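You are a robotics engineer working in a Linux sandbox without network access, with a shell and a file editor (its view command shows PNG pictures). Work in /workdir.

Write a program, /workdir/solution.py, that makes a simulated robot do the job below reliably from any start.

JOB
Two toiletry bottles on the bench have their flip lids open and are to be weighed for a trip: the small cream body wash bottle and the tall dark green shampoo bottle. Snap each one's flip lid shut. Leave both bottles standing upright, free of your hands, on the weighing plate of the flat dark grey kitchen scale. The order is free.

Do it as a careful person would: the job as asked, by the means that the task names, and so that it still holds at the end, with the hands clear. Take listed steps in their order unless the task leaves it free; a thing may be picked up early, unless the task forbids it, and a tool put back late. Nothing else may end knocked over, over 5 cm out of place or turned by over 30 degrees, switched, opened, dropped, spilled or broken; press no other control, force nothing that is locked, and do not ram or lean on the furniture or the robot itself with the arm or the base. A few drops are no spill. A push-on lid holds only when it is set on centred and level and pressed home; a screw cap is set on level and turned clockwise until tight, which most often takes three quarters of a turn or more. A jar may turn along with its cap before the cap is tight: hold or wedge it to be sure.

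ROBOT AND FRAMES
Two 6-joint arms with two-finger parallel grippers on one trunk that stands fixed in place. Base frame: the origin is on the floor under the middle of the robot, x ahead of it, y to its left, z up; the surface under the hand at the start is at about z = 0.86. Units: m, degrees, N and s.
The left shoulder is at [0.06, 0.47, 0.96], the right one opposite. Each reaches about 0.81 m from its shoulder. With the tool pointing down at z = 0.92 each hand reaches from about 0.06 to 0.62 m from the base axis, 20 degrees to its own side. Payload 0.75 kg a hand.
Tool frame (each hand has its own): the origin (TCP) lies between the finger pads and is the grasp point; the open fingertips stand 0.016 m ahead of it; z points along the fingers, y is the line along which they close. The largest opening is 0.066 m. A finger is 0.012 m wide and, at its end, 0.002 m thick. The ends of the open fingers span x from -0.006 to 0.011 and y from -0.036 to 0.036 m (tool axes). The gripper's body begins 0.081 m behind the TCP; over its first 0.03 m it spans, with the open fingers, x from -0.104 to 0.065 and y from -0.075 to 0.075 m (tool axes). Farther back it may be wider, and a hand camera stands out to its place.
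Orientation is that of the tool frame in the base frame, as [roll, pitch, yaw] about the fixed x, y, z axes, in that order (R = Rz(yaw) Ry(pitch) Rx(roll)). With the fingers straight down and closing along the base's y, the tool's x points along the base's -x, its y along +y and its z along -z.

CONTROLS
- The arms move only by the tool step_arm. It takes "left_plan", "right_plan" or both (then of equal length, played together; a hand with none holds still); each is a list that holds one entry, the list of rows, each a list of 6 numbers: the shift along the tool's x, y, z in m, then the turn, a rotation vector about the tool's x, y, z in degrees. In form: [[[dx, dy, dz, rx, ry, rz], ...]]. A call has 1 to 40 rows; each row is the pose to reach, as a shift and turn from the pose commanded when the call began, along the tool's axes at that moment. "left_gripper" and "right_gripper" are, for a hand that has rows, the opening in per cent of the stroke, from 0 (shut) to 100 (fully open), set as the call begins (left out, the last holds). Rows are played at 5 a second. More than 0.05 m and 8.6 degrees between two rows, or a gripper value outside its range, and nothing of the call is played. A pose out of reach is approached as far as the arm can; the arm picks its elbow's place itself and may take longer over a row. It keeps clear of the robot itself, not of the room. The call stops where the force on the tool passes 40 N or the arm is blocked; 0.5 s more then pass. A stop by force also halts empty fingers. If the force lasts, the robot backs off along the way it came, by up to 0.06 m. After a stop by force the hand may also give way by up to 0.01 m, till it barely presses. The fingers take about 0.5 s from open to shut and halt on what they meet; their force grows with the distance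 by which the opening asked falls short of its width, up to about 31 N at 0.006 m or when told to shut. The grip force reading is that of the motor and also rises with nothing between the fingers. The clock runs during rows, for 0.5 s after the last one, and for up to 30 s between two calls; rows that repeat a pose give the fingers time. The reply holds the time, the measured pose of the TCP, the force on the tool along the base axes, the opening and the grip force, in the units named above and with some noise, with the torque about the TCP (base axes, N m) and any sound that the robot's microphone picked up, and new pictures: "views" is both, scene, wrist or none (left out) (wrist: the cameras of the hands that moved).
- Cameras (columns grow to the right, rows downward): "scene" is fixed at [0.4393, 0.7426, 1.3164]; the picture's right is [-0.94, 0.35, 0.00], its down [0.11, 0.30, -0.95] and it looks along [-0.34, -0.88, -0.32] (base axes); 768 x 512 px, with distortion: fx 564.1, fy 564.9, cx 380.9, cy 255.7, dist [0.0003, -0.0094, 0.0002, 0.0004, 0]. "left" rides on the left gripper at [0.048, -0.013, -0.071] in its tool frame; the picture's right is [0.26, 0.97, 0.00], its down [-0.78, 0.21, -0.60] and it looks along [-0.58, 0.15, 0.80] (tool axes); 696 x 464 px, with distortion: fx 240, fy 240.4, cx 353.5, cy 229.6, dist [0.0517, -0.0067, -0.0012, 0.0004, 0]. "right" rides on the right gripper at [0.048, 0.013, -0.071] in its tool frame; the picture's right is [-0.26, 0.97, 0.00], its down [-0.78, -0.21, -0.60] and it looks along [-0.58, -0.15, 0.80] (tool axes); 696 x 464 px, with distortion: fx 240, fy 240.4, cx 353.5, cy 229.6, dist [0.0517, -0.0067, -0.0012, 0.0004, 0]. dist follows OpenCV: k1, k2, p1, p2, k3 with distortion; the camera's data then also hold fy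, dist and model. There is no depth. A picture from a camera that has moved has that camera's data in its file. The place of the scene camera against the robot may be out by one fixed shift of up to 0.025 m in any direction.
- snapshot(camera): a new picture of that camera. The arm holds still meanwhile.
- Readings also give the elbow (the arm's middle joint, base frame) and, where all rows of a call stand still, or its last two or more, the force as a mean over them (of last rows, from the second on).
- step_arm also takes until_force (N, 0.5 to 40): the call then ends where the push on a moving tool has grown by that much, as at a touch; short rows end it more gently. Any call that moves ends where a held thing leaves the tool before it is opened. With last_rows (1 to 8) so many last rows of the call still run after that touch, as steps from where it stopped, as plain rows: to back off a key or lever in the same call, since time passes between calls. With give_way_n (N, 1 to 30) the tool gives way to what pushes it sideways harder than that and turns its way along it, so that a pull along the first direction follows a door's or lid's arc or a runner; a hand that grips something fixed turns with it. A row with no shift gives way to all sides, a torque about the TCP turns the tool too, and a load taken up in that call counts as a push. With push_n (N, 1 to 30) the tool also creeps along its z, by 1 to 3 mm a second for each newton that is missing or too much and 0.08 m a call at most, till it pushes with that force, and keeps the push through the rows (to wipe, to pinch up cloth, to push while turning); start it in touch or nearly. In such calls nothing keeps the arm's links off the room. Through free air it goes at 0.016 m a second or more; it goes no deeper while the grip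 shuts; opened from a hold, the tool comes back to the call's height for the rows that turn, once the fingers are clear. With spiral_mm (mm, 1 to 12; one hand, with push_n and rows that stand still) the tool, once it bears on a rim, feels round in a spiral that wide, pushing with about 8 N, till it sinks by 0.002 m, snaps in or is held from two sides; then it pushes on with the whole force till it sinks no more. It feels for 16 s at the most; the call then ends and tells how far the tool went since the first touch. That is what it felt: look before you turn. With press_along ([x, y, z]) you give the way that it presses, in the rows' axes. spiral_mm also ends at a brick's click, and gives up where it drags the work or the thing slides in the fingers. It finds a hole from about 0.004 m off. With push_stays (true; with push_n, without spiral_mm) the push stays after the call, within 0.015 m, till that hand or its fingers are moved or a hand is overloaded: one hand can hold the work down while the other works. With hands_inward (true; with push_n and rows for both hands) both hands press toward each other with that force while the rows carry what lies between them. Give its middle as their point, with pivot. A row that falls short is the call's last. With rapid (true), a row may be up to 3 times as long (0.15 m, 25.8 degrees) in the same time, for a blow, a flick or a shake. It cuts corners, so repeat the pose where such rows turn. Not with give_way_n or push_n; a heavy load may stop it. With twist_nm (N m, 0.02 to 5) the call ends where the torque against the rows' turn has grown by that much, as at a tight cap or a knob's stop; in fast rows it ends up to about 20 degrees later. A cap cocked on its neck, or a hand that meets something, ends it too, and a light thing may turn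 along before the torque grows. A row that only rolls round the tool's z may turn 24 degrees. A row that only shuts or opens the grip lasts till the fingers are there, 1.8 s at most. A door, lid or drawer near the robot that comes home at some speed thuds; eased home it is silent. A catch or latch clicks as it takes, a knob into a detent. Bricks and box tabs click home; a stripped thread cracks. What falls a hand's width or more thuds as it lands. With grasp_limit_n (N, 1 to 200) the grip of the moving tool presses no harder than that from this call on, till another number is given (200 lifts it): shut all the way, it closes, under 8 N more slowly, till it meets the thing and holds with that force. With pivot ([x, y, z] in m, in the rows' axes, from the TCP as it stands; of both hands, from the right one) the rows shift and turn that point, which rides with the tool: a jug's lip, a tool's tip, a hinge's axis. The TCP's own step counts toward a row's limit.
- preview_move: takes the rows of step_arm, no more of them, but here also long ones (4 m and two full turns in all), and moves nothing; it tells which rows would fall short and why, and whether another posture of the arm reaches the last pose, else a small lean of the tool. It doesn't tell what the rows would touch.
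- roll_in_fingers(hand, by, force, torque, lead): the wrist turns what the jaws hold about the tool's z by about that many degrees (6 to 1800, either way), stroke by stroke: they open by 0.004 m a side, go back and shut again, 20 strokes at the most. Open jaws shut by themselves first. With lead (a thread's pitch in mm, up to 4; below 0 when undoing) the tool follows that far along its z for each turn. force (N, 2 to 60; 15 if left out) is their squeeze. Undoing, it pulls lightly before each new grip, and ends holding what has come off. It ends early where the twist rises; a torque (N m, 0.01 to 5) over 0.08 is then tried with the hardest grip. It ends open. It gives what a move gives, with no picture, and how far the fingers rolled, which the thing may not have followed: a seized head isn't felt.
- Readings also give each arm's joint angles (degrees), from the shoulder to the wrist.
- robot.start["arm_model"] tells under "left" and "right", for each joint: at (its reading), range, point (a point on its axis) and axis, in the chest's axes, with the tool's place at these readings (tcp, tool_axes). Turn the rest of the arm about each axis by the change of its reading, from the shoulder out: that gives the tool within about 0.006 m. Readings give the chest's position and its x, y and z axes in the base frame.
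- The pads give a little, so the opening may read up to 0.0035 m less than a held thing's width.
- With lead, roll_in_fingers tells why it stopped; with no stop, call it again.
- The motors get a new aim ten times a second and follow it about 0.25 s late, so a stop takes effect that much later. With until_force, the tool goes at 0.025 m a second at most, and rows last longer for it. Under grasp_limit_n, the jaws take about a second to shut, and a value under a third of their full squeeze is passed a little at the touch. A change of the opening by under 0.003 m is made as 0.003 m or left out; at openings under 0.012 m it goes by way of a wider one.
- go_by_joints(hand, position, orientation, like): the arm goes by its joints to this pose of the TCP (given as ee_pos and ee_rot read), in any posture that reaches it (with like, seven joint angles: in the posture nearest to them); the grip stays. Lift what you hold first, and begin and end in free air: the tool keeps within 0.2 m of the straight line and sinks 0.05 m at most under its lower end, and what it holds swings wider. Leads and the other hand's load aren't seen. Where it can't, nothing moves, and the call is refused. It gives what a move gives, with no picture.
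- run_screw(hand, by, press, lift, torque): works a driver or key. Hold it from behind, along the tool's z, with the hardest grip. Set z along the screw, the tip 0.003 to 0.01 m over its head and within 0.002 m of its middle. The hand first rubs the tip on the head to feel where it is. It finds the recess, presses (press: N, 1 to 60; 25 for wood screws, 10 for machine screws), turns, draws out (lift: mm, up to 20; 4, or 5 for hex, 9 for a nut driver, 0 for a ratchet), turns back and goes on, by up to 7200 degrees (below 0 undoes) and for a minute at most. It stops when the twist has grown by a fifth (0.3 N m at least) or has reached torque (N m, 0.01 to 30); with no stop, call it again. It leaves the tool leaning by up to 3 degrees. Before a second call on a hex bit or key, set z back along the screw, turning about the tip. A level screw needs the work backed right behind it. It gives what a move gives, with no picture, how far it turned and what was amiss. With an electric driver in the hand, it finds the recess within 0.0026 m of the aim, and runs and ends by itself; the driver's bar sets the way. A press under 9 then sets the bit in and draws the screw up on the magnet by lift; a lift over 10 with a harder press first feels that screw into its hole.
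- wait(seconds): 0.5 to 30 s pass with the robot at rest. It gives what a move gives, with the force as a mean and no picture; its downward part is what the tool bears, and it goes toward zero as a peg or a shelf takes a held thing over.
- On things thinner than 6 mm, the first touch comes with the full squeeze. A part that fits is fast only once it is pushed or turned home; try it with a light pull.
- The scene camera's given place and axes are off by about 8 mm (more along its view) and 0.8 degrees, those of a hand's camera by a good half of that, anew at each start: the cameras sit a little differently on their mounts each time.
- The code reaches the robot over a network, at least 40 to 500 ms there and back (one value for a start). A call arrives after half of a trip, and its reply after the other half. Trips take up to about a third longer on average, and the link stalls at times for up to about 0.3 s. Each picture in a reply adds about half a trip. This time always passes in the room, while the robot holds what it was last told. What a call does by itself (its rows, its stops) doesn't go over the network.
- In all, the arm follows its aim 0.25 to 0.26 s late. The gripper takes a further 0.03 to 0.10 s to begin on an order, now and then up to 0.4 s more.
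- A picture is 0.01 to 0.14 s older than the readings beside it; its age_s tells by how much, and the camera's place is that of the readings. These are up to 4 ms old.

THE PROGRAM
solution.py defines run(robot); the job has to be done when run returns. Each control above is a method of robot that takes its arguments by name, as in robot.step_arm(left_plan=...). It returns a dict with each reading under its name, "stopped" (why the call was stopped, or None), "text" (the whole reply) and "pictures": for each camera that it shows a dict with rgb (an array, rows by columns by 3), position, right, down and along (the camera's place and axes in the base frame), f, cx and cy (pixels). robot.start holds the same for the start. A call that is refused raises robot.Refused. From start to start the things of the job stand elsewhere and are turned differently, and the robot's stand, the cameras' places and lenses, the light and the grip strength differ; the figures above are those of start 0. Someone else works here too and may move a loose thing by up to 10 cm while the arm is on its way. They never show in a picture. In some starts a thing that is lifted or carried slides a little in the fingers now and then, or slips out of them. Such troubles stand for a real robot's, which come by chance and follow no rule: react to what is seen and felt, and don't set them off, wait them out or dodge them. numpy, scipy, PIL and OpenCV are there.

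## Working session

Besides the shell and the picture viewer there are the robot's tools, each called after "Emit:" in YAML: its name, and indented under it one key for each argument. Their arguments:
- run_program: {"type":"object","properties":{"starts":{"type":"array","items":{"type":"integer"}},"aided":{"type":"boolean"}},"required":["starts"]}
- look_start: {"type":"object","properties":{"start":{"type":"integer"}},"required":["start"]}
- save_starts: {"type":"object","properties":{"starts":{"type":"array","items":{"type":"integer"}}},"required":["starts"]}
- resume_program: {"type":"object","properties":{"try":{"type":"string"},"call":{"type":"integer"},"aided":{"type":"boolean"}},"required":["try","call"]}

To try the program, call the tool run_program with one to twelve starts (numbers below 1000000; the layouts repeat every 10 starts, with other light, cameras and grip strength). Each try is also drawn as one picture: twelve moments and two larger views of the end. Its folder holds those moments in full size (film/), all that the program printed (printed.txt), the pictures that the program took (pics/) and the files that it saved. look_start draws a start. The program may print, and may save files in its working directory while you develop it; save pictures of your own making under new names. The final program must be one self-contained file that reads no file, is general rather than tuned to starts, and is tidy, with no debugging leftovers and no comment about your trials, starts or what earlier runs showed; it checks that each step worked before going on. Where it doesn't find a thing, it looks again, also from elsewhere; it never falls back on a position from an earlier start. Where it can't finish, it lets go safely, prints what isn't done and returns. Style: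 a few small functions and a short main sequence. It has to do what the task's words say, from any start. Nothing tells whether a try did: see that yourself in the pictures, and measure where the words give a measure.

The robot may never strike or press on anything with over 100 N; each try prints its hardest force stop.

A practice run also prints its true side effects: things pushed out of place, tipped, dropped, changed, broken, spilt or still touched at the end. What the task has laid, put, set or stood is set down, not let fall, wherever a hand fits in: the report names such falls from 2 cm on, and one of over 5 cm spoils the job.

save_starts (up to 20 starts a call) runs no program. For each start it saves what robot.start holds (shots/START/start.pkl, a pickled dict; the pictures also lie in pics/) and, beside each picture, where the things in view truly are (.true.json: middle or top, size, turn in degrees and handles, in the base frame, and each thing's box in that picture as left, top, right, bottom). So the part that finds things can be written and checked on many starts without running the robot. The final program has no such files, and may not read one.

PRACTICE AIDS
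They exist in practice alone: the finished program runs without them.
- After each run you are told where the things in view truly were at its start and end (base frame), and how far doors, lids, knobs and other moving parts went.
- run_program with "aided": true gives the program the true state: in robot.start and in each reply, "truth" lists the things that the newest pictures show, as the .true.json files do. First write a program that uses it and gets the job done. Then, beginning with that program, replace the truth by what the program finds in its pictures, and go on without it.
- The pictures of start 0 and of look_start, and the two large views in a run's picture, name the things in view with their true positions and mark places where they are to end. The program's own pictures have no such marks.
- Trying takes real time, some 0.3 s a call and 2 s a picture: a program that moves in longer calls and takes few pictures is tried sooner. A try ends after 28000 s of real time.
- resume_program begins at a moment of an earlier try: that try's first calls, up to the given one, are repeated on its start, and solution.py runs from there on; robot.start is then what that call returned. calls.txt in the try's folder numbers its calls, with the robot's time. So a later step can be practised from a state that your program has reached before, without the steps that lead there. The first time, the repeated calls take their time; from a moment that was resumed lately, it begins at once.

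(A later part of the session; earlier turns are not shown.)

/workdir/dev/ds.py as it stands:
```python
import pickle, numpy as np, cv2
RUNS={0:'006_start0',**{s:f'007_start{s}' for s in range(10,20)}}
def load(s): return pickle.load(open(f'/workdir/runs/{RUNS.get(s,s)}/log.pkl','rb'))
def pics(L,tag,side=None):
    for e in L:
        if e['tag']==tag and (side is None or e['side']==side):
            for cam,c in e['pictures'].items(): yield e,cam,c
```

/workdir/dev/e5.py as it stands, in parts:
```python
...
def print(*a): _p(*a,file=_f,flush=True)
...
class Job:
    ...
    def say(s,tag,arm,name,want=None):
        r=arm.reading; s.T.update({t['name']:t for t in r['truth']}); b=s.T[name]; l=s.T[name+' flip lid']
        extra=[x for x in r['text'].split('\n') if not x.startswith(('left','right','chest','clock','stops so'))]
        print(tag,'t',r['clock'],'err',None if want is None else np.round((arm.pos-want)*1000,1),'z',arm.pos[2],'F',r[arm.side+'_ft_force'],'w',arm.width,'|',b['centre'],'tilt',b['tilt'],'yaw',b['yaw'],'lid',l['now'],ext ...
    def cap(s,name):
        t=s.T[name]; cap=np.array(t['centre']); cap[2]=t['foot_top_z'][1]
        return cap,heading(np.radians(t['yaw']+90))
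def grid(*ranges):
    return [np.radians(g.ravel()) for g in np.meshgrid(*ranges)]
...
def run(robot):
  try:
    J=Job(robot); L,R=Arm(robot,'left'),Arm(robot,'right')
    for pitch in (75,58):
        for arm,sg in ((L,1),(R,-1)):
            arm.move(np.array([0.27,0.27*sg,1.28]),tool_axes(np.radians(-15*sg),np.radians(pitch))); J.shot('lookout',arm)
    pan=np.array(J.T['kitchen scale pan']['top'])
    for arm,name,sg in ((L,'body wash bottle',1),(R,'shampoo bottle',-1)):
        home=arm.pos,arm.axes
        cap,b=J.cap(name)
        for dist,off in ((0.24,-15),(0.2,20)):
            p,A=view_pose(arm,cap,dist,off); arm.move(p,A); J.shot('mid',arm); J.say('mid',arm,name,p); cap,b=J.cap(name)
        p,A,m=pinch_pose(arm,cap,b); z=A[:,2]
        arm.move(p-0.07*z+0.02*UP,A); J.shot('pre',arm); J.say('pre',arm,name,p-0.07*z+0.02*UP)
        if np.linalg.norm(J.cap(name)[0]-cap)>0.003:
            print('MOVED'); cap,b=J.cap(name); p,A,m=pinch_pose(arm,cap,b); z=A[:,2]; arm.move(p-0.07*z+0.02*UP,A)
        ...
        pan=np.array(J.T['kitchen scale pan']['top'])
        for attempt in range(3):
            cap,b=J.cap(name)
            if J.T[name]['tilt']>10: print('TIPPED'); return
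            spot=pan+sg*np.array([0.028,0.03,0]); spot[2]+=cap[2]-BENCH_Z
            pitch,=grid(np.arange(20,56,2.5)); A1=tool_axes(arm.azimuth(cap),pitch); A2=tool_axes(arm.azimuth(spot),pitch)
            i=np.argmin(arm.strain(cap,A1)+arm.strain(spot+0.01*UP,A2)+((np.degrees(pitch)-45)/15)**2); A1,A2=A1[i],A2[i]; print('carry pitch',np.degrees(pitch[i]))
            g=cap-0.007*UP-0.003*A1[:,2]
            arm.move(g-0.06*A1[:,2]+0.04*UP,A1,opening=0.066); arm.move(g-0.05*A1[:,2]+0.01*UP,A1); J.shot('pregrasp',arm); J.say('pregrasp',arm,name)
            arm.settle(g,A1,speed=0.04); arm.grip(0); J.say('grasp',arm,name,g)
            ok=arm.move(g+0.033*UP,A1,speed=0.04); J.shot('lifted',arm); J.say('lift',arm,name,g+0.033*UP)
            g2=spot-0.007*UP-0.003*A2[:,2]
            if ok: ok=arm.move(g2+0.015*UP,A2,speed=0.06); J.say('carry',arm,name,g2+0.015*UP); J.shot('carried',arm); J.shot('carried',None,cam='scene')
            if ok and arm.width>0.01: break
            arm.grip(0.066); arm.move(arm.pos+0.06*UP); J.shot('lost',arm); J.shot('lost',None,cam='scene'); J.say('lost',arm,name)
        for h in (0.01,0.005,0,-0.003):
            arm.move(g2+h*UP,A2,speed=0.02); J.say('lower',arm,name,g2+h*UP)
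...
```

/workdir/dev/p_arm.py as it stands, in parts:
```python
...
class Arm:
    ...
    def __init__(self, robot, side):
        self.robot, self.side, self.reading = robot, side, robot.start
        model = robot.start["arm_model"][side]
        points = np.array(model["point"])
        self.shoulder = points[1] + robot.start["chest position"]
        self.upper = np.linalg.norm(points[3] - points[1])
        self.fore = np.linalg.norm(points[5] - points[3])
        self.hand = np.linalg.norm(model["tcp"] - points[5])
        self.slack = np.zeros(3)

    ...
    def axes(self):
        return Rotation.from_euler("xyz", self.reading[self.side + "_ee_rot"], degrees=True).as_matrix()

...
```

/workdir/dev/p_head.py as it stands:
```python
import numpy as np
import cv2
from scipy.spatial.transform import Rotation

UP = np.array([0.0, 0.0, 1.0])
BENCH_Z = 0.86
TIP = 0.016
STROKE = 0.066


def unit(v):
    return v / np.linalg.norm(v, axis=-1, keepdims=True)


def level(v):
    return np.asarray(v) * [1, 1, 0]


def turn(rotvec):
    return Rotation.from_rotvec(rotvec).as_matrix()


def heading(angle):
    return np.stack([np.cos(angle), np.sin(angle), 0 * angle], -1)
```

View /workdir/dev/w.png

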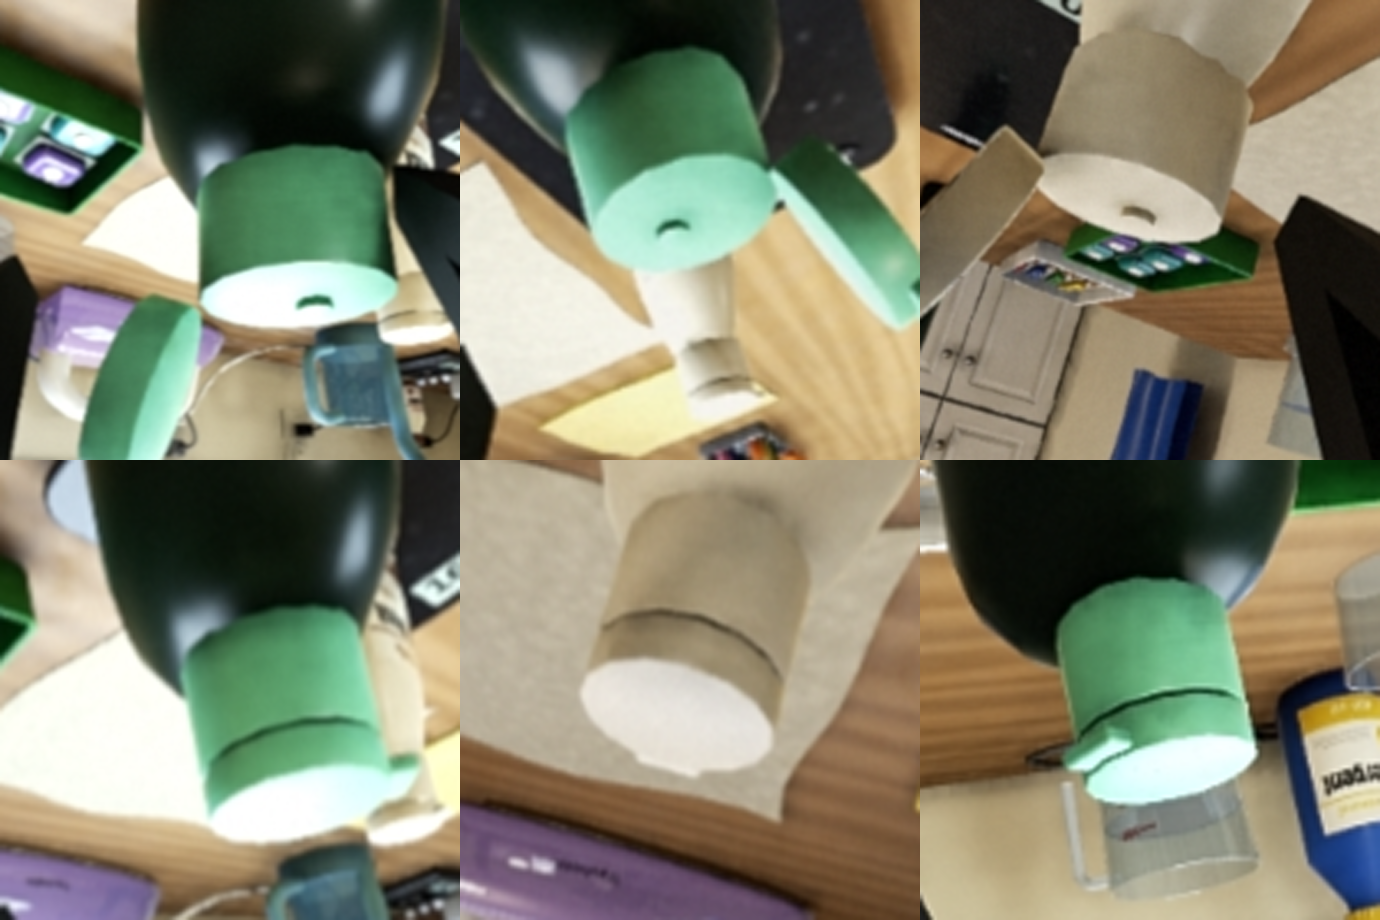

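View /workdir/dev/z.png

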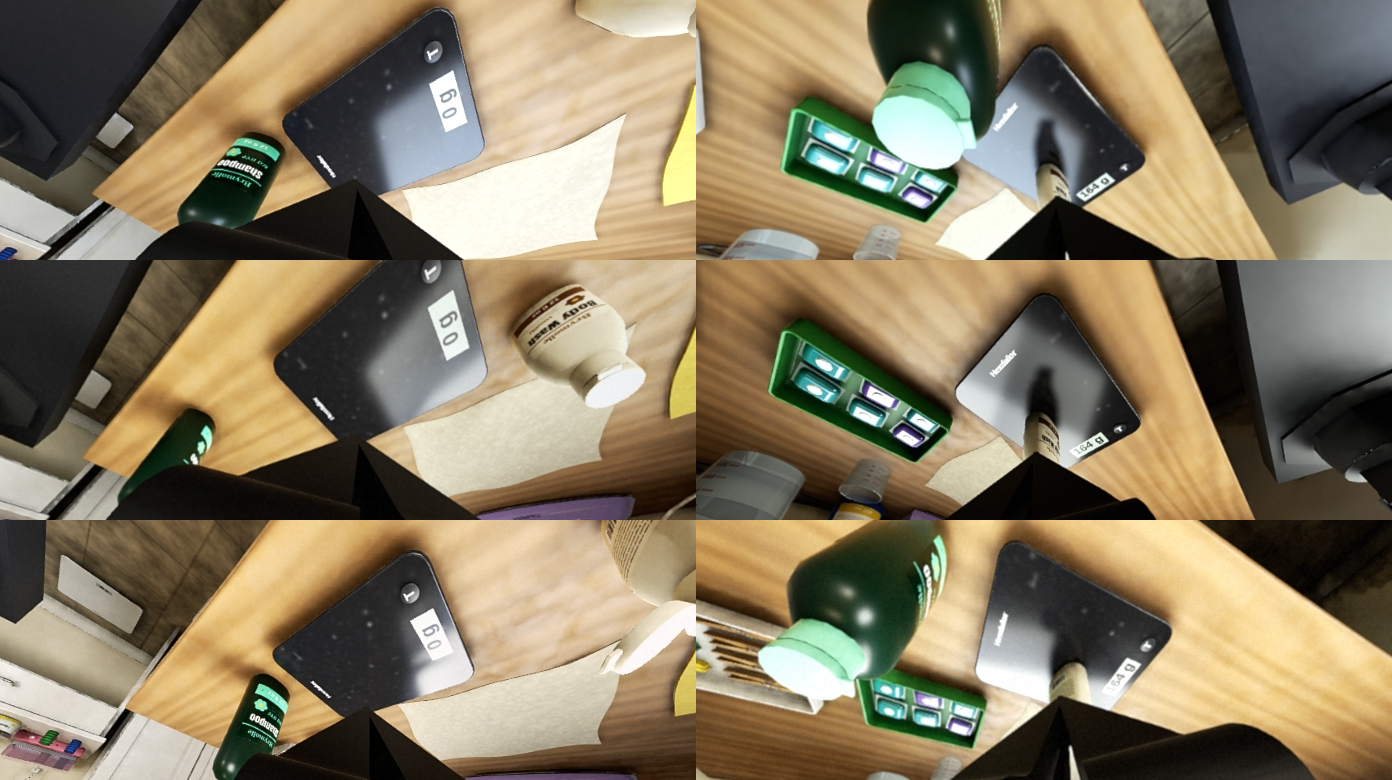

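```bash
cd /workdir/dev; cat > t_edge.py <<'E'
from ds import *; from plt import grid; from vis import *
def edge_field(rgb,s=0.7,k=1.0,floor=2.0,chroma=2.0):
    mix=np.array([[1,1,1],[chroma,0,-chroma],[-chroma/2,chroma,-chroma/2]],np.float32)/np.float32([[3],[2],[2]])
    im=cv2.GaussianBlur(rgb.astype(np.float32)@mix.T,(0,0),s)
    g=(cv2.Scharr(im,-1,1,0)+1j*cv2.Scharr(im,-1,0,1))/32
    T=(g*g).sum(-1); E=(abs(g)**2).sum(-1)
    T=cv2.GaussianBlur(T.real,(0,0),.6)+1j*cv2.GaussianBlur(T.imag,(0,0),.6)
    return T/(abs(T)*.7+k*cv2.GaussianBlur(E,(0,0),3)+floor**2)
if __name__=='__main__':
  ims=[]
  for s,tag in ((15,'pre'),(16,'pre'),(14,'mid'),(17,'pre'),(11,'lookout')):
    L=load(s); e,cam,c=list(pics(L,tag,'left'))[-1]
    F=edge_field(c['rgb']); h=np.uint8((np.angle(F)%(2*np.pi))/2/np.pi*180); v=np.uint8(np.clip(abs(F)*255,0,255))
    ims+= [c['rgb'][:260,:,::-1],cv2.cvtColor(np.dstack([h,h*0+160,v]),cv2.COLOR_HSV2BGR)[:260]]
  cv2.imwrite('w.png',grid(ims,2))
E
python t_edge.py
```

```text
(no output)
```

View /workdir/dev/w.png

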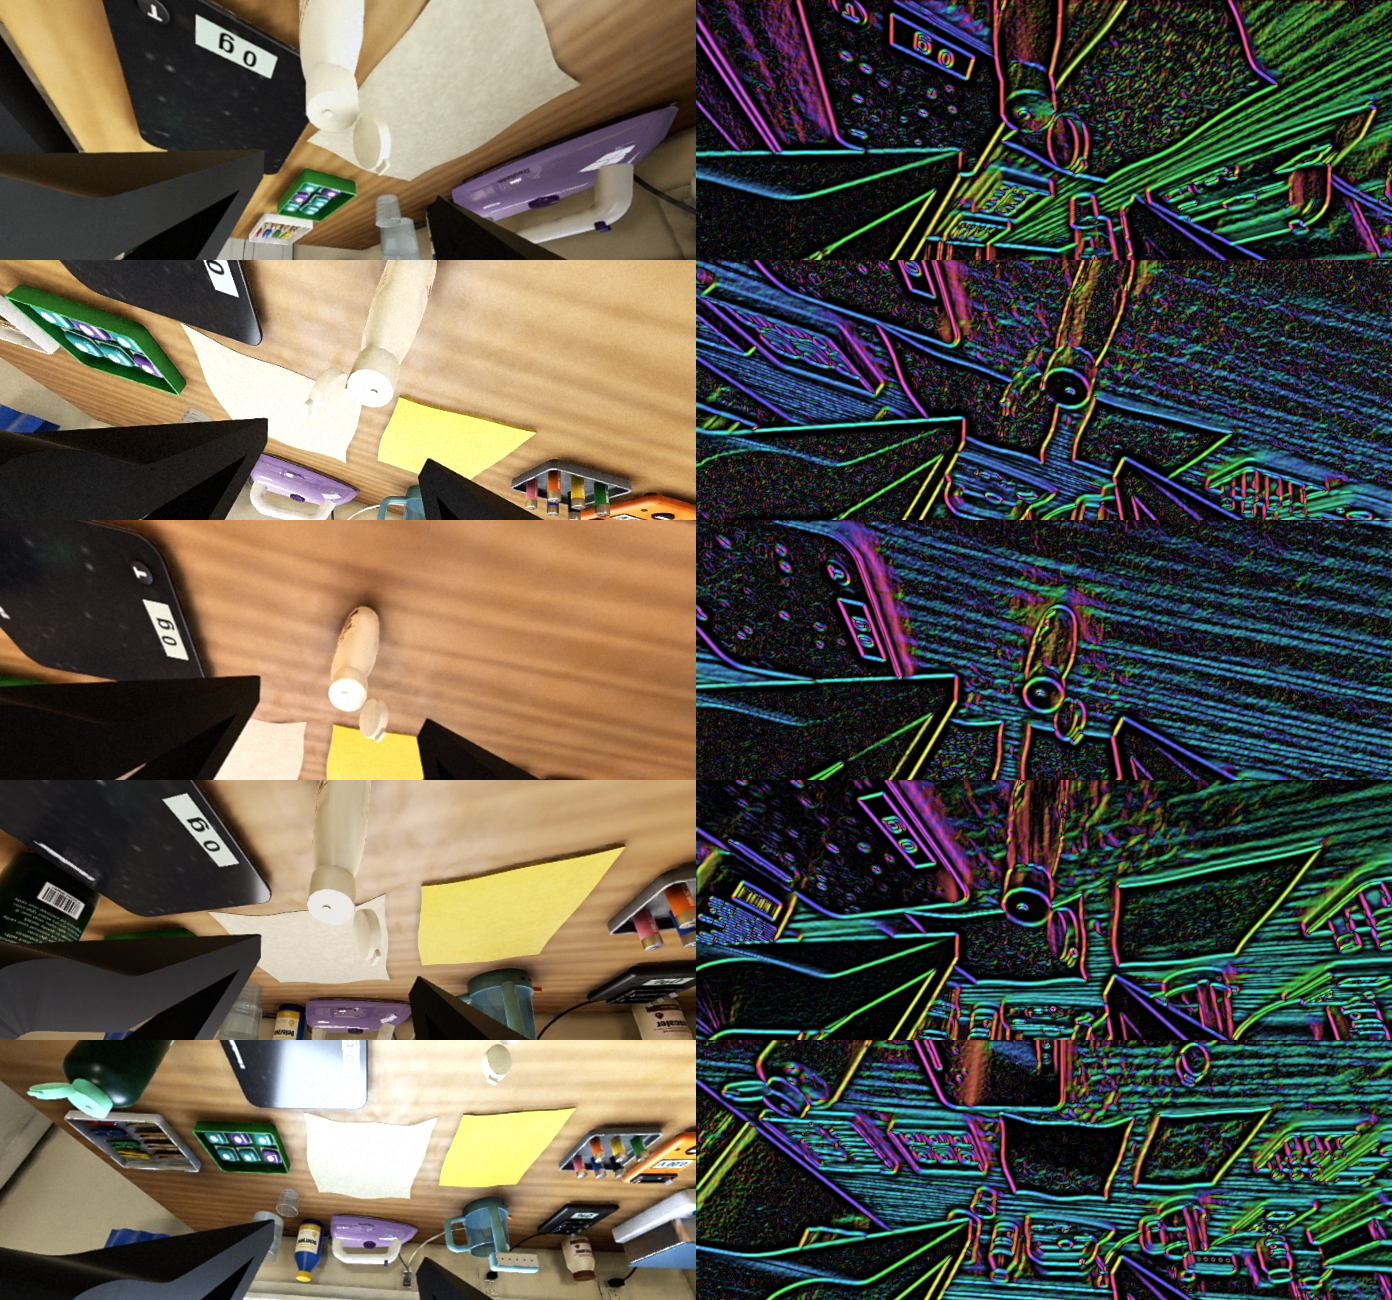

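```bash
cd /workdir/dev; cat > f1.py <<'E'
exec(open('/workdir/dev/p_head.py').read())
from types import SimpleNamespace as NS
def turn(v): return cv2.Rodrigues(np.array(v,float))[0]
PIVOT=np.array([0.0155,0,0.001])
def loft(rings,power=2,count=32,centre=(0,0),weight=1.0,hinged=False,solid=True,crease=0.6):
    rings=np.array(rings,float)/1000
    rim=np.exp(1j*np.linspace(0,2*np.pi,721)); rim/=(abs(rim.real)**power+abs(rim.imag)**power)**(1/power)
    length=np.r_[0,np.cumsum(np.hypot(np.diff(rim.real)*rings[:,1].max(),np.diff(rim.imag)*rings[:,2].max()))]
    rim=np.interp(np.arange(count)/count*length[-1],length,rim)
    grid=np.stack(np.broadcast_arrays(rings[:,1:2]*rim.real+centre[0]/1000,rings[:,2:3]*rim.imag+centre[1]/1000,rings[:,:1]),-1)
    around,rise=np.roll(grid,-1,1)-grid,np.diff(grid,axis=0)
    sides=unit(np.cross(around[1:]+around[:-1],rise)); lids=np.tile(UP,(1,count,1))
    faces=np.concatenate([-lids,sides,lids])
    flat=lambda *a: np.concatenate([x.reshape(-1,3) for x in a])
    p=NS(points=flat(grid+around/2,grid[:-1]+rise/2),steps=flat(around,rise),one=flat(faces[:-1],sides),two=flat(faces[1:],np.roll(sides,1,1)),hinged=hinged,weight=weight,solid=solid)
    p.sharp=((p.one*p.two).sum(1)<0.6)*crease
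    p.planes=flat(faces[1:],-UP); p.offsets=(p.planes*flat(grid,grid[0,0])).sum(1)
    return p
def frame(pose,hinged):
    R=turn([pose[3],pose[4],0])@turn(UP*pose[5])
    if not hinged: return R,pose[:3]
    H=turn([0,pose[6],0]); return R@H,pose[:3]+R@(PIVOT-H@PIVOT)
def outline(eye,parts,pose):
    fr=[frame(pose,h) for h in (False,True)]; out=[]
    for k,p in enumerate(parts):
        R,t=fr[p.hinged]; ray=(eye-t)@R-p.points
        a,b=(p.one*ray).sum(1)>0,(p.two*ray).sum(1)>0
        w=np.where(a!=b,1,p.sharp*a)*p.weight; i=np.flatnonzero(w)
        out.append((p.points[i]@R.T+t,p.steps[i]@R.T,w[i],np.full(len(i),k),i))
    P,S,W,K,I=(np.concatenate(x) for x in zip(*out)); seen=np.ones(len(P),bool)
    for k,p in enumerate(parts):
        if not p.solid: continue
        R,t=fr[p.hinged]; n=p.planes@R.T; here=(P-t)@n.T-p.offsets+2e-4; slope=(eye-P)@n.T; cut=-here/slope
        seen&=(K==k)|(np.where(slope<0,cut,0).max(1)>np.where(slope>0,cut,1).min(1))
    return P[seen],S[seen],W[seen],K[seen],I[seen]
def edge_field(rgb,s=0.7,k=1.0,floor=2.0,chroma=1.5):
    mix=np.array([[1,1,1],[chroma,0,-chroma],[-chroma/2,chroma,-chroma/2]],np.float32)/np.float32([[3],[2],[2]])
    im=cv2.GaussianBlur(rgb.astype(np.float32)@mix.T,(0,0),s)
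    g=(cv2.Scharr(im,-1,1,0)+1j*cv2.Scharr(im,-1,0,1))/32
    T=-(g*g).sum(-1); E=(abs(g)**2).sum(-1)
    T=cv2.GaussianBlur(np.dstack([T.real,T.imag]),(0,0),.6)
    return T/(np.linalg.norm(T,axis=2)*.7+k*cv2.GaussianBlur(E,(0,0),3)+floor**2)[...,None]
class View:
    def __init__(s,c,side=None):
        s.c=c; s.eye=np.array(c['position']); s.axes=np.array([c['right'],c['down'],c['along']]); s.rgb=c['rgb']; s.field=edge_field(c['rgb'])
        s.free=np.ones(s.rgb.shape[:2],np.uint8)
        if side:
            m=np.zeros_like(s.free)
            cv2.fillPoly(m,[np.array([[0,172],[270,158],[275,185],[160,464],[0,464]]),np.array([[432,196],[696,330],[696,464],[470,464],[420,215]])],1)
            if side=='right': m=np.roll(m[:,::-1],11,1)
            s.free=1-m
    def project(s,P):
        c=s.c; q=(P-s.eye)@s.axes.T; z=(q[...,0]+1j*q[...,1])/np.maximum(q[...,2],1e-3); k1,k2,p1,p2,_=c['dist']; r2=np.minimum(abs(z)**2,4); p=p2+1j*p1
        z=z*(1+k1*r2+k2*r2*r2)+2*p*r2+z*z*np.conj(p)
        return c['f']*z.real+c['cx']+1j*(c['fy']*z.imag+c['cy'])
    def sample(s,image,uv):
        return cv2.remap(image,np.float32(uv.real),np.float32(uv.imag),cv2.INTER_LINEAR)
    def response(s,uv,tangent):
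        f=s.sample(s.field,uv); t=tangent**2
        return f[...,0]*t.real+f[...,1]*t.imag
    def trace(s,parts,pose):
        P,S,W,K,I=outline(s.eye,parts,pose); uv=s.project(P); d=s.project(P+S/2)-s.project(P-S/2)
        W=W*np.minimum(abs(d),12)*s.sample(s.free,uv[:,None])[:,0]
        return P,uv,d/(abs(d)+1e-9),W,K,I
def measure(view,uv,t,r):
    o=np.linspace(-2*r-1,2*r+1,int(8*r)+5); resp=view.response(uv[:,None]+1j*t[:,None]*o,t[:,None])
    like=np.maximum(resp,0)**4*np.exp(-.5*(o/r)**2)*(o[1]-o[0]); tot=like.sum(1)+1e-9
    shift=like@o/tot; var=like@(o*o)/tot-shift**2
    return shift,tot/(tot+0.03)/(var+0.5)/(1+(shift/r)**2)
def jac(view,parts,pose,P,uv,t,K):
    H=np.array([p.hinged for p in parts])[K]; R,_=frame(pose,False); arm=P-pose[:3]
    moves=[np.broadcast_to(e,P.shape) for e in np.eye(3)]+[np.cross(a,arm) for a in (np.eye(3)[0],np.eye(3)[1],R[:,2])]+[np.cross(R[:,1],arm-R@PIVOT)*H[:,None]]
    return ((view.project(P+1e-5*np.array(moves))-uv)*np.conj(1j*t)).real.T/1e-5
def refine(view,parts,pose,centre,sigma,reach=(5,4,3,3,2,2,1.5,1.5,1.2,1.2)):
    pose=pose.copy()
    for r in reach:
        P,uv,t,W,K,I=view.trace(parts,pose); shift,conf=measure(view,uv,t,r); J=jac(view,parts,pose,P,uv,t,K); w=W*conf/8
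        info=J.T*w@J+np.diag(sigma**-2.)
        pose+=np.linalg.solve(info,J.T*w@shift+(centre-pose)/sigma**2)
    return pose,info
def quality(view,parts,pose,each=False):
    P,uv,t,W,K,I=view.trace(parts,pose); o=np.array([0,-.7,.7,-5,-3.5,3.5,5]); r=view.response(uv[:,None]+1j*t[:,None]*o,t[:,None])
    s=r[:,:3].max(1)-np.maximum(r[:,3:].mean(1),0)*.7
    if each: return [ (s*W)[K==k].sum()/(W[K==k].sum()+1e-6) for k in range(len(parts))]
    return s@W/(W.sum()+30)
def paint(im,view,parts,pose,zoom,o,col=(255,0,255)):
    P,uv,t,W,K,I=view.trace(parts,pose)
    for p,w in zip(uv,W):
        if w>0: cv2.circle(im,(int(((p.real-o[0]+.5)*zoom-.5)*16),int(((p.imag-o[1]+.5)*zoom-.5)*16)),12,col,-1,cv2.LINE_AA,4)
def show(view,parts,pose,size=340,pad=12,extra=()):
    P,uv,t,W,K,I=view.trace(parts,pose); uv=uv[W>0] if (W>0).any() else uv
    w=int(min(max(np.ptp(uv.real),np.ptp(uv.imag))+2*pad,600)); o=(int((uv.real.min()+uv.real.max()-w)/2),int((uv.imag.min()+uv.imag.max()-w)/2))
    im=cv2.warpAffine(view.rgb[...,::-1].copy(),np.float32([[1,0,-o[0]],[0,1,-o[1]]]),(w,w)); im=cv2.resize(im,(size,size),interpolation=cv2.INTER_CUBIC)
    paint(im,view,parts,pose,size/w,o)
    for q in extra: paint(im,view,parts,q,size/w,o,(255,128,0))
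    return im
def dense(rings,step=7):
    rings=np.array(rings,float); z=np.unique(np.concatenate([np.linspace(a,b,int(np.ceil((b-a)/step))+1) for a,b in zip(rings[:-1,0],rings[1:,0])]))
    return np.stack([z,np.interp(z,rings[:,0],rings[:,1]),np.interp(z,rings[:,0],rings[:,2])],1)
def cap_parts(r=15.4,h=20,rl=15.4,l0=0.7,l1=7,tabw=5,tabo=3,tabt=2.5):
    return [loft([(-h,r,r),(-h*2/3,r,r),(-h/3,r,r),(0,r,r)],weight=1.5),loft([(l0,rl,rl),(l1,rl,rl)],hinged=True,weight=1.5),
            loft([(l1-tabt,tabo/2+1,tabw),(l1,tabo/2+1,tabw)],power=8,count=12,centre=(-rl-tabo/2+1,0),hinged=True,weight=1)]
BWP=[(0,15,26),(5,18.5,30),(55,18.5,30),(70,17.8,28.5),(85,16.5,25),(97,15,21),(107,13.5,15)]
SHP=[(0,21,29),(6,25.5,34),(155,25.5,34),(165,24,32),(172,21.5,28),(177,16,20)]
def bottle(prof,H,power=2.3,**k):
    r=dense(prof); r[:,0]-=H
    return [loft(r,power,solid=False,crease=0)]+cap_parts(**k)
MODELS={'body wash bottle':bottle(BWP,127),'shampoo bottle':bottle(SHP,197)}
def true_pose(T,name):
    t=T[name]; return np.array([*t['centre'][:2],t['foot_top_z'][1],0,0,np.radians(t['yaw']+90),np.radians(T[name+' flip lid']['now'])])
def spread(view):
    if not hasattr(view,'maps'):
        a=np.arange(8)*np.pi/4; m=np.maximum(view.field@np.float32([np.cos(a),np.sin(a)]),0)**2
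        m=np.dstack([cv2.GaussianBlur(cv2.dilate(m[...,k].copy(),np.ones((3,3))),(0,0),1.2) for k in range(8)])
        view.maps=np.pad((m-cv2.blur(m,(21,21)))*view.free[...,None],((100,100),(100,100),(0,0)))
    return view.maps
def slide(view,parts,pose,half,step=2):
    P,uv,t,W,K,I=view.trace(parts,pose); M=spread(view); h,w=M.shape[:2]
    d=np.arange(-half,half+1,step); du,dv=(x.ravel() for x in np.meshgrid(d,d))
    ok=(uv.real>half-100)&(uv.real<w-101-half)&(uv.imag>half-100)&(uv.imag<h-101-half)
    P,S,W0,K,I=outline(view.eye,parts,pose); W=W0*np.minimum(abs(view.project(P+S/2)-view.project(P-S/2)),12)
    idx=((np.int32(uv.imag+100.5)*w+np.int32(uv.real+100.5))*8+np.int32(np.round(np.angle(t)*8/np.pi))%8)[ok]
    sc=W[ok]@M.take(idx[:,None]+(dv*w+du)*8)/W[ok].sum()
    i=sc.argmax(); return sc[i],du[i]+1j*dv[i]
def shifted(view,pose,d):
    """rotate pose about the eye so that it appears shifted by d pixels"""
    uv=view.project(pose[:3]); ray=pose[:3]-view.eye; q=pose.copy()
    for _ in range(3):
        J=(view.project(q[:3]+1e-5*view.axes[:2])-view.project(q[:3]))/1e-5; e=uv+d-view.project(q[:3])
        q[:3]+=np.linalg.solve(np.array([J.real,J.imag]),[e.real,e.imag])@view.axes[:2]
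    q[:3]=view.eye+unit(q[:3]-view.eye)*np.linalg.norm(ray)
    return q
E
cat > t1.py <<'E'
from f1 import *; from ds import *; from plt import grid; import time
ims=[]; out=[]
SIG=np.array([.03,.03,.015,.08,.08,.3,.2])
for s in RUNS:
  L=load(s)
  for side,name in (('left','body wash bottle'),('right','shampoo bottle')):
    for tag in ('lookout','mid','pre','pre2','in','out','pregrasp','placed','check'):
      for j,(e,cam,c) in enumerate(pics(L,tag,side)):
        if e['truth'][name]['tilt']>0: continue
        v=View(c,side); p0=true_pose(e['truth'],name); M=MODELS[name]; uv=v.project(p0[:3])
        if not(20<uv.real<680 and 20<uv.imag<(150 if tag=='lookout' else 300)): continue
        best=None
        for k in (.93,1,1.07):
          q=p0.copy(); q[:3]=v.eye+(q[:3]-v.eye)*k
          sc,d=slide(v,M,q,40); p,info=refine(v,M,shifted(v,q,d),p0,SIG); Q=quality(v,M,p)
          if best is None or Q>best[0]: best=Q,p
        Q,p=best; out.append(dict(s=s,side=side,name=name,tag=tag,j=j,pose=p,true=p0,Q=Q))
        if s in (0,12,15): 
          im=show(v,M,p,230); cv2.putText(im,f'{s} {tag} {Q:.2f}',(2,12),0,.45,(255,0,0)); ims.append(im)
pickle.dump(out,open('fits.pkl','wb'))
cv2.imwrite('w.png',grid(ims[:36],6))
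for tag in ('lookout','mid','pre','pre2','in','out','pregrasp','placed','check'):
  for name in MODELS:
    o=[x for x in out if x['tag']==tag and x['name']==name]; d=np.array([x['pose']-x['true'] for x in o])*([1000]*3+[57.3]*4)
    print(tag,name[:4],len(o),'Q',np.round(np.percentile([x['Q'] for x in o],[0,50]),2),np.median(d,0).round(1),d.std(0).round(1))
E
time python t1.py
```

```text
lookout body 13 Q [0.38 0.54] [ 4.3  0.1  1.7  1.1 -1.7  0.2  2.8] [11.9  9.1  7.9  1.6  2.6  2.2  7.1]
lookout sham 12 Q [0.49 0.55] [ 8.3  0.   0.1  0.2 -0.5 -0.4  1.7] [10.4 12.8 10.3  2.8  1.   2.9  1.6]
mid body 22 Q [0.51 0.56] [ 1.6 -2.5 -2.3  0.4 -0.4 -0.6  1.3] [7.  5.8 4.1 1.9 2.1 2.3 1.6]
mid sham 22 Q [0.51 0.57] [ 6.1  1.3 -3.6 -0.1 -0.2 -1.2  1.1] [7.7 9.2 5.6 3.1 1.7 3.1 2.6]
pre body 11 Q [0.5  0.62] [ 1.  -1.  -5.   0.9  0.6 -1.6  2.1] [4.6 5.6 4.6 2.4 1.9 1.9 1.4]
pre sham 11 Q [0.56 0.64] [11.   0.5 -1.9  0.5 -0.1 -1.   1.7] [7.6 6.6 6.5 3.  1.4 2.9 1. ]
pre2 body 11 Q [0.53 0.6 ] [ 1.1 -0.2 -4.3  1.2  0.4 -0.9  1.1] [3.9 5.5 3.7 2.5 1.9 3.  0.7]
pre2 sham 11 Q [0.58 0.63] [10.4  0.6 -1.1  0.5 -0.  -0.5  1.1] [6.9 5.2 5.8 3.  1.5 3.4 0.9]
in body 10 Q [0.48 0.54] [ 0.5  0.7 -3.4  0.7 -0.  -1.6  0.6] [3.2 5.7 3.  2.5 2.  3.2 0.8]
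in sham 11 Q [0.36 0.53] [ 7.9  0.7 -1.2 -0.6  0.3 -0.5 -0.1] [6.3 3.6 5.5 3.1 1.3 4.  6.7]
out body 11 Q [0.51 0.58] [ 1.3  0.2 -3.2  0.1 -0.3 -3.9  0.1] [4.1 5.7 4.  2.  1.7 3.9 0.9]
out sham 11 Q [0.53 0.6 ] [ 9.1  1.7  0.3  0.4 -0.8 -2.4 -0.4] [6.9 4.9 6.1 3.1 1.4 3.6 1. ]
pregrasp body 11 Q [0.44 0.58] [-0.2 -1.6 -1.4  0.3 -2.5 -1.7  0. ] [4.4 4.  4.4 2.7 2.5 5.5 0.8]
pregrasp sham 11 Q [0.54 0.58] [ 5.4  3.7  0.3 -0.4  0.3 -0.4  0.2] [6.1 2.7 7.3 3.5 2.5 2.5 2.2]
placed body 10 Q [0.57 0.62] [-2.1 -2.4 -0.9  0.6 -1.8 -1.  -0.6] [3.5 6.5 4.7 1.9 2.3 6.  1. ]
placed sham 11 Q [0.53 0.6 ] [ 5.   5.  -1.   0.1  1.  -0.4  1.5] [6.5 3.6 7.9 3.1 3.2 3.5 2. ]
check body 10 Q [0.52 0.59] [ 2.7 -1.1  0.9  0.6  0.1 -2.3 -2.1] [5.9 7.7 4.4 1.5 2.5 3.8 3.3]
check sham 11 Q [0.38 0.5 ] [ 9.1  3.  -2.7 -2.5  2.9  2.6 -0.5] [8.7 9.7 6.9 4.5 2.1 9.1 4.2]
real	0m19.440s
user	0m19.304s
sys	0m0.278s
```

View /workdir/dev/w.png

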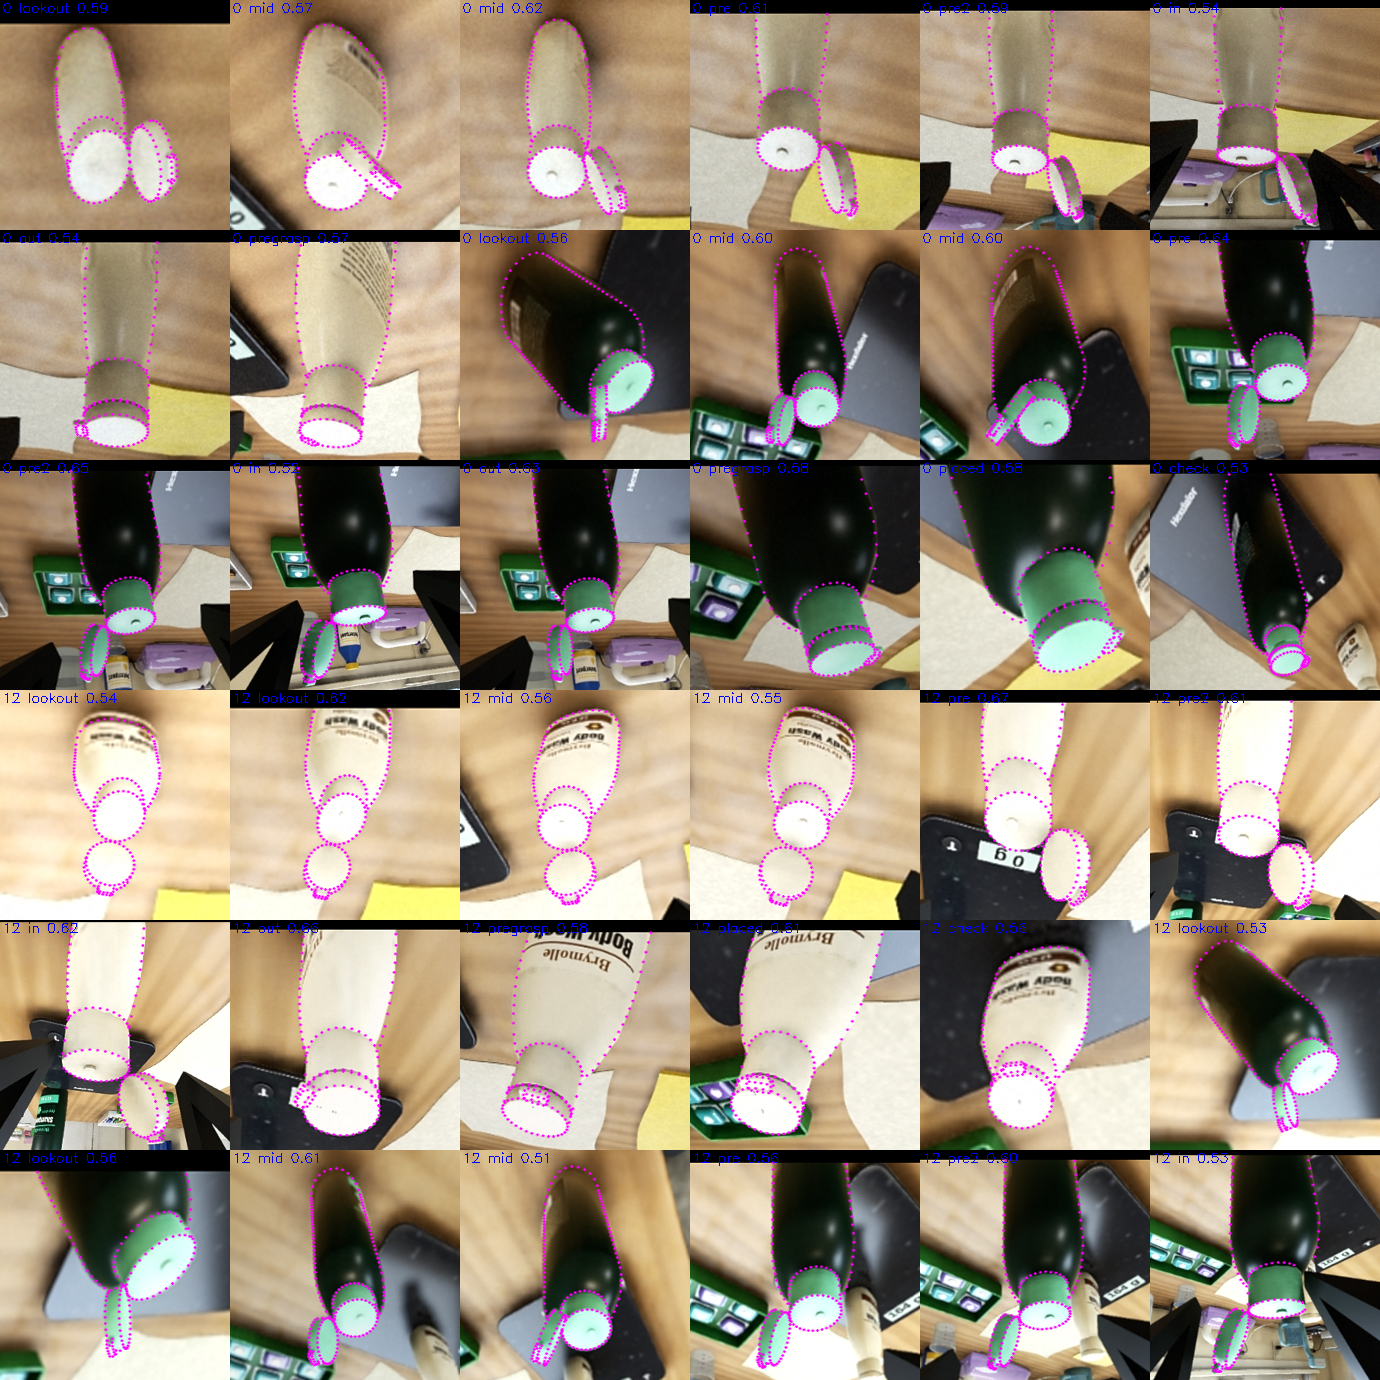

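```bash
cd /workdir/dev; cat > t2.py <<'E'
import f1; from f1 import *; from ds import *; from plt import grid
fits=pickle.load(open('fits.pkl','rb')); LL={s:load(s) for s in RUNS}
SIG=np.array([.03,.03,.015,.08,.08,.3,.2])
def build(name,x):
    H,Z=SPEC[name]; n=len(Z); cap=x[2*n+1:]
    r=dense(np.stack([Z,x[:n],x[n:2*n]],1),7); r[:,0]-=H
    return [loft(r,x[2*n],solid=False,crease=0)]+cap_parts(*cap[:8])
SPEC={'body wash bottle':(127,[0,3,8,30,55,70,85,97,103,107]),'shampoo bottle':(197,[0,3,8,60,120,145,157,165,171,175,177])}
for name,prof in (('body wash bottle',BWP),('shampoo bottle',SHP)):
    prof=np.array(prof); Z=SPEC[name][1]; n=len(Z)
    x0=np.r_[np.interp(Z,prof[:,0],prof[:,1]),np.interp(Z,prof[:,0],prof[:,2]),2.3,15.4,20,15.4,.7,7,5,3,2.5]
    sg=np.r_[np.full(2*n,3.),.5,np.full(8,1.)]; sg[3]=sg[n+3]=.02
    x=x0.copy(); F=[f for f in fits if f['name']==name and f['Q']>.45]
    for f in F: f['v']=View(list(pics(LL[f['s']],f['tag'],f['side']))[f['j']][2],f['side'])
    for it in range(7):
        M=build(name,x); Ms=[build(name,x+.02*e) for e in np.eye(len(x))]; A=np.diag(sg**-2.); g=(x0-x)/sg**2; Qs=[]
        for f in F:
            v=f['v']; sig=SIG.copy(); sig[6]=.005
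            f['pose'],_=refine(v,M,f['pose'],f['true'],sig,(2,1.5,1.2)); p=f['pose']; Qs.append(quality(v,M,p))
            P,uv,t,W,K,I=v.trace(M,p); shift,conf=measure(v,uv,t,2 if it<4 else 1.2); J=jac(v,M,p,P,uv,t,K); w=W*conf/8
            Js=[]; R=[frame(p,m.hinged)[0] for m in M]
            for M2 in Ms:
                d=np.concatenate([(b.points-a.points)[I[K==k]]@R[k].T for k,(a,b) in enumerate(zip(M,M2))])
                Js.append(((v.project(P+d)-uv)*np.conj(1j*t)).real/.02)
            Js=np.array(Js).T; Hp=J.T*w@J+np.diag(sig**-2.); B=Js.T*w@J; Hi=np.linalg.inv(Hp)
            A+=Js.T*w@Js-B@Hi@B.T; g+=Js.T*w@shift-B@Hi@(J.T*w@shift+(f['true']-p)/sig**2)
        x=x+np.linalg.solve(A,g); print(it,np.mean(Qs).round(4))
    print(name); print(np.stack([Z,x[:n],x[n:2*n]],1).round(1).tolist(),x[2*n:].round(2)); print(np.sqrt(np.diag(np.linalg.inv(A))).round(2))
E
time python t2.py
```

```text
0 0.5797
1 0.6005
2 0.6052
3 0.607
4 0.609
5 0.6091
6 0.6095
body wash bottle
[[0.0, 14.8, 26.2], [3.0, 16.6, 27.4], [8.0, 18.0, 29.6], [30.0, 18.5, 30.0], [55.0, 18.6, 29.8], [70.0, 18.0, 28.8], [85.0, 16.2, 26.0], [97.0, 13.3, 21.5], [103.0, 12.2, 18.8], [107.0, 12.9, 11.4]] [ 2.65 15.12 18.83 15.16  0.45  7.55  5.56  4.    3.39]
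[0.93 0.25 0.11 0.02 0.06 0.05 0.04 0.08 0.1  0.27 0.31 0.29 0.17 0.02
 0.12 0.1  0.11 0.16 0.22 1.69 0.02 0.03 0.04 0.03 0.03 0.04 0.1  0.07
 0.06]
0 0.5815
1 0.6221
2 0.6291
3 0.6291
4 0.6309
5 0.6313
6 0.6314
shampoo bottle
[[0.0, 20.4, 29.3], [3.0, 21.4, 34.1], [8.0, 22.5, 34.9], [60.0, 25.5, 34.0], [120.0, 25.3, 33.6], [145.0, 25.1, 33.6], [157.0, 24.7, 33.4], [165.0, 23.0, 30.7], [171.0, 19.7, 26.2], [175.0, 17.1, 22.7], [177.0, 14.5, 18.8]] [ 2.53 15.3  18.46 15.34  0.55  7.73  5.42  4.05  3.28]
[0.43 0.4  0.24 0.02 0.07 0.06 0.05 0.05 0.11 0.15 2.14 2.84 0.44 0.27
 0.02 0.14 0.13 0.13 0.15 0.29 0.24 1.91 0.02 0.03 0.04 0.04 0.03 0.04
 0.13 0.08 0.07]
real	0m15.642s
user	0m14.802s
sys	0m1.004s
```

```bash
cd /workdir/dev; cat >> f1.py <<'E'
def cap_parts(r=15.2,h=18.6,rl=15.2,l0=0.5,l1=7.6,tabw=5.5,tabo=4,tabt=3.3):
    return [loft([(-h,r,r),(-h*2/3,r,r),(-h/3,r,r),(0,r,r)],weight=1.5),loft([(l0,rl,rl),(l1,rl,rl)],hinged=True,weight=1.5),
            loft([(l1-tabt,tabo/2+1,tabw),(l1,tabo/2+1,tabw)],power=8,count=12,centre=(-rl-tabo/2+1,0),hinged=True,weight=1)]
BWP=[(0,15,26),(8,18.2,29.7),(55,18.5,30),(70,18,28.8),(85,16.2,26),(97,13.3,21.5),(108,11,15)]
SHP=[(0,21,30),(8,25,34),(155,25.2,33.7),(165,23,30.7),(173,18.5,24.5),(178,13.5,17)]
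MODELS={'body wash bottle':bottle(BWP,127,2.6),'shampoo bottle':bottle(SHP,197,2.6)}
def scale_parts(p=12,a0=108,b0=83,z0=-16,dx=86,da=12,db=30,br=10,a1=110,b1=85):
    return [loft([(z0,a0,b0),(0,a1,b1)],p,96,solid=False,crease=.4),loft([(0,da,db),(.1,da,db)],20,28,(dx,0),solid=False,crease=0,weight=1.5),loft([(0,br,br),(2,br,br)],2,16,(86,55),solid=False,crease=0,weight=.7)]
def true_scale(T): return np.array([*T['kitchen scale']['centre'][:2],.878,0,0,np.radians(T['kitchen scale']['yaw']-90),0])
E
cat > t3.py <<'E'
from f1 import *; from ds import *; from plt import grid
SIG=np.array([.03,.03,.015,.08,.08,.3,.2]); F=[]; M=scale_parts()
for s in RUNS:
  L=load(s)
  for side in ('left','right'):
    for tag in ('lookout','scale','home'):
      for j,(e,cam,c) in enumerate(pics(L,tag,side)):
        v=View(c,side); p0=true_scale(L[-1]['truth']); uv=v.project(p0[:3])
        if not(40<uv.real<660 and 30<uv.imag<150): continue
        best=None
        for k in (.95,1,1.05):
          q=p0.copy(); q[:3]=v.eye+(q[:3]-v.eye)*k
          sc,d=slide(v,M,q,30); p,info=refine(v,M,shifted(v,q,d),p0,SIG); Q=quality(v,M,p)
          if best is None or Q>best[0]: best=Q,p
        F.append(dict(s=s,side=side,tag=tag,v=v,pose=best[1],Q=best[0],true=p0))
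print(len(F),np.percentile([f['Q'] for f in F],[0,10,50]))
x0=np.array([12,108,83,-16,86,12,30,10,110,85.]); sg=np.r_[np.full(8,3.),.02,.02]; x=x0.copy()
for it in range(8):
        M=scale_parts(*x); Ms=[scale_parts(*(x+.02*e)) for e in np.eye(len(x))]; A=np.diag(sg**-2.); g=(x0-x)/sg**2; Qs=[]
        for f in F:
            v=f['v']; sig=SIG.copy()
            f['pose'],_=refine(v,M,f['pose'],f['true'],sig,(2,1.5,1.2)); p=f['pose']; Qs.append(quality(v,M,p))
            P,uv,t,W,K,I=v.trace(M,p); shift,conf=measure(v,uv,t,2 if it<4 else 1.2); J=jac(v,M,p,P,uv,t,K); w=W*conf/8
            Js=[]; R=[frame(p,m.hinged)[0] for m in M]
            for M2 in Ms:
                d=np.concatenate([(b.points-a.points)[I[K==k]]@R[k].T for k,(a,b) in enumerate(zip(M,M2))])
                Js.append(((v.project(P+d)-uv)*np.conj(1j*t)).real/.02)
            Js=np.array(Js).T; Hp=J.T*w@J+np.diag(sig**-2.); B=Js.T*w@J; Hi=np.linalg.inv(Hp)
            A+=Js.T*w@Js-B@Hi@B.T; g+=Js.T*w@shift-B@Hi@(J.T*w@shift+(f['true']-p)/sig**2)
        x=x+np.linalg.solve(A,g); print(it,np.mean(Qs).round(4),x.round(1))
ims=[]
for f in F[::len(F)//12][:12]:
    im=show(f['v'],M,f['pose']); cv2.putText(im,f"{f['s']} {f['tag']} {f['Q']:.2f}",(2,12),0,.45,(255,0,0)); ims.append(im)
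cv2.imwrite('w.png',grid(ims,4))
E
time python t3.py
```

```text
65 [0.1965685  0.45818624 0.57944847]
0 0.5629 [ 12.7 108.1  82.7 -11.9  86.4  12.5  30.7   9.  110.   85. ]
1 0.5994 [ 12.8 109.2  83.8  -5.3  86.5  12.6  30.8   8.6 110.   85. ]
2 0.6227 [ 12.9 109.7  84.4  -2.3  86.6  12.6  30.9   8.4 110.   85. ]
3 0.6255 [ 12.9 109.8  84.5  -1.7  86.6  12.6  30.9   8.4 110.   85. ]
4 0.6252 [ 12.9 109.7  84.4  -1.8  86.6  12.6  30.9   8.4 110.   85. ]
5 0.6255 [ 12.9 109.6  84.2  -2.1  86.6  12.6  30.9   8.5 110.   85. ]
6 0.6255 [ 12.9 109.4  83.9  -2.5  86.6  12.6  30.9   8.5 110.   85. ]
7 0.6252 [ 12.9 109.2  83.6  -3.   86.6  12.6  30.9   8.6 110.   85. ]
real	0m8.248s
user	0m7.288s
sys	0m1.155s
```

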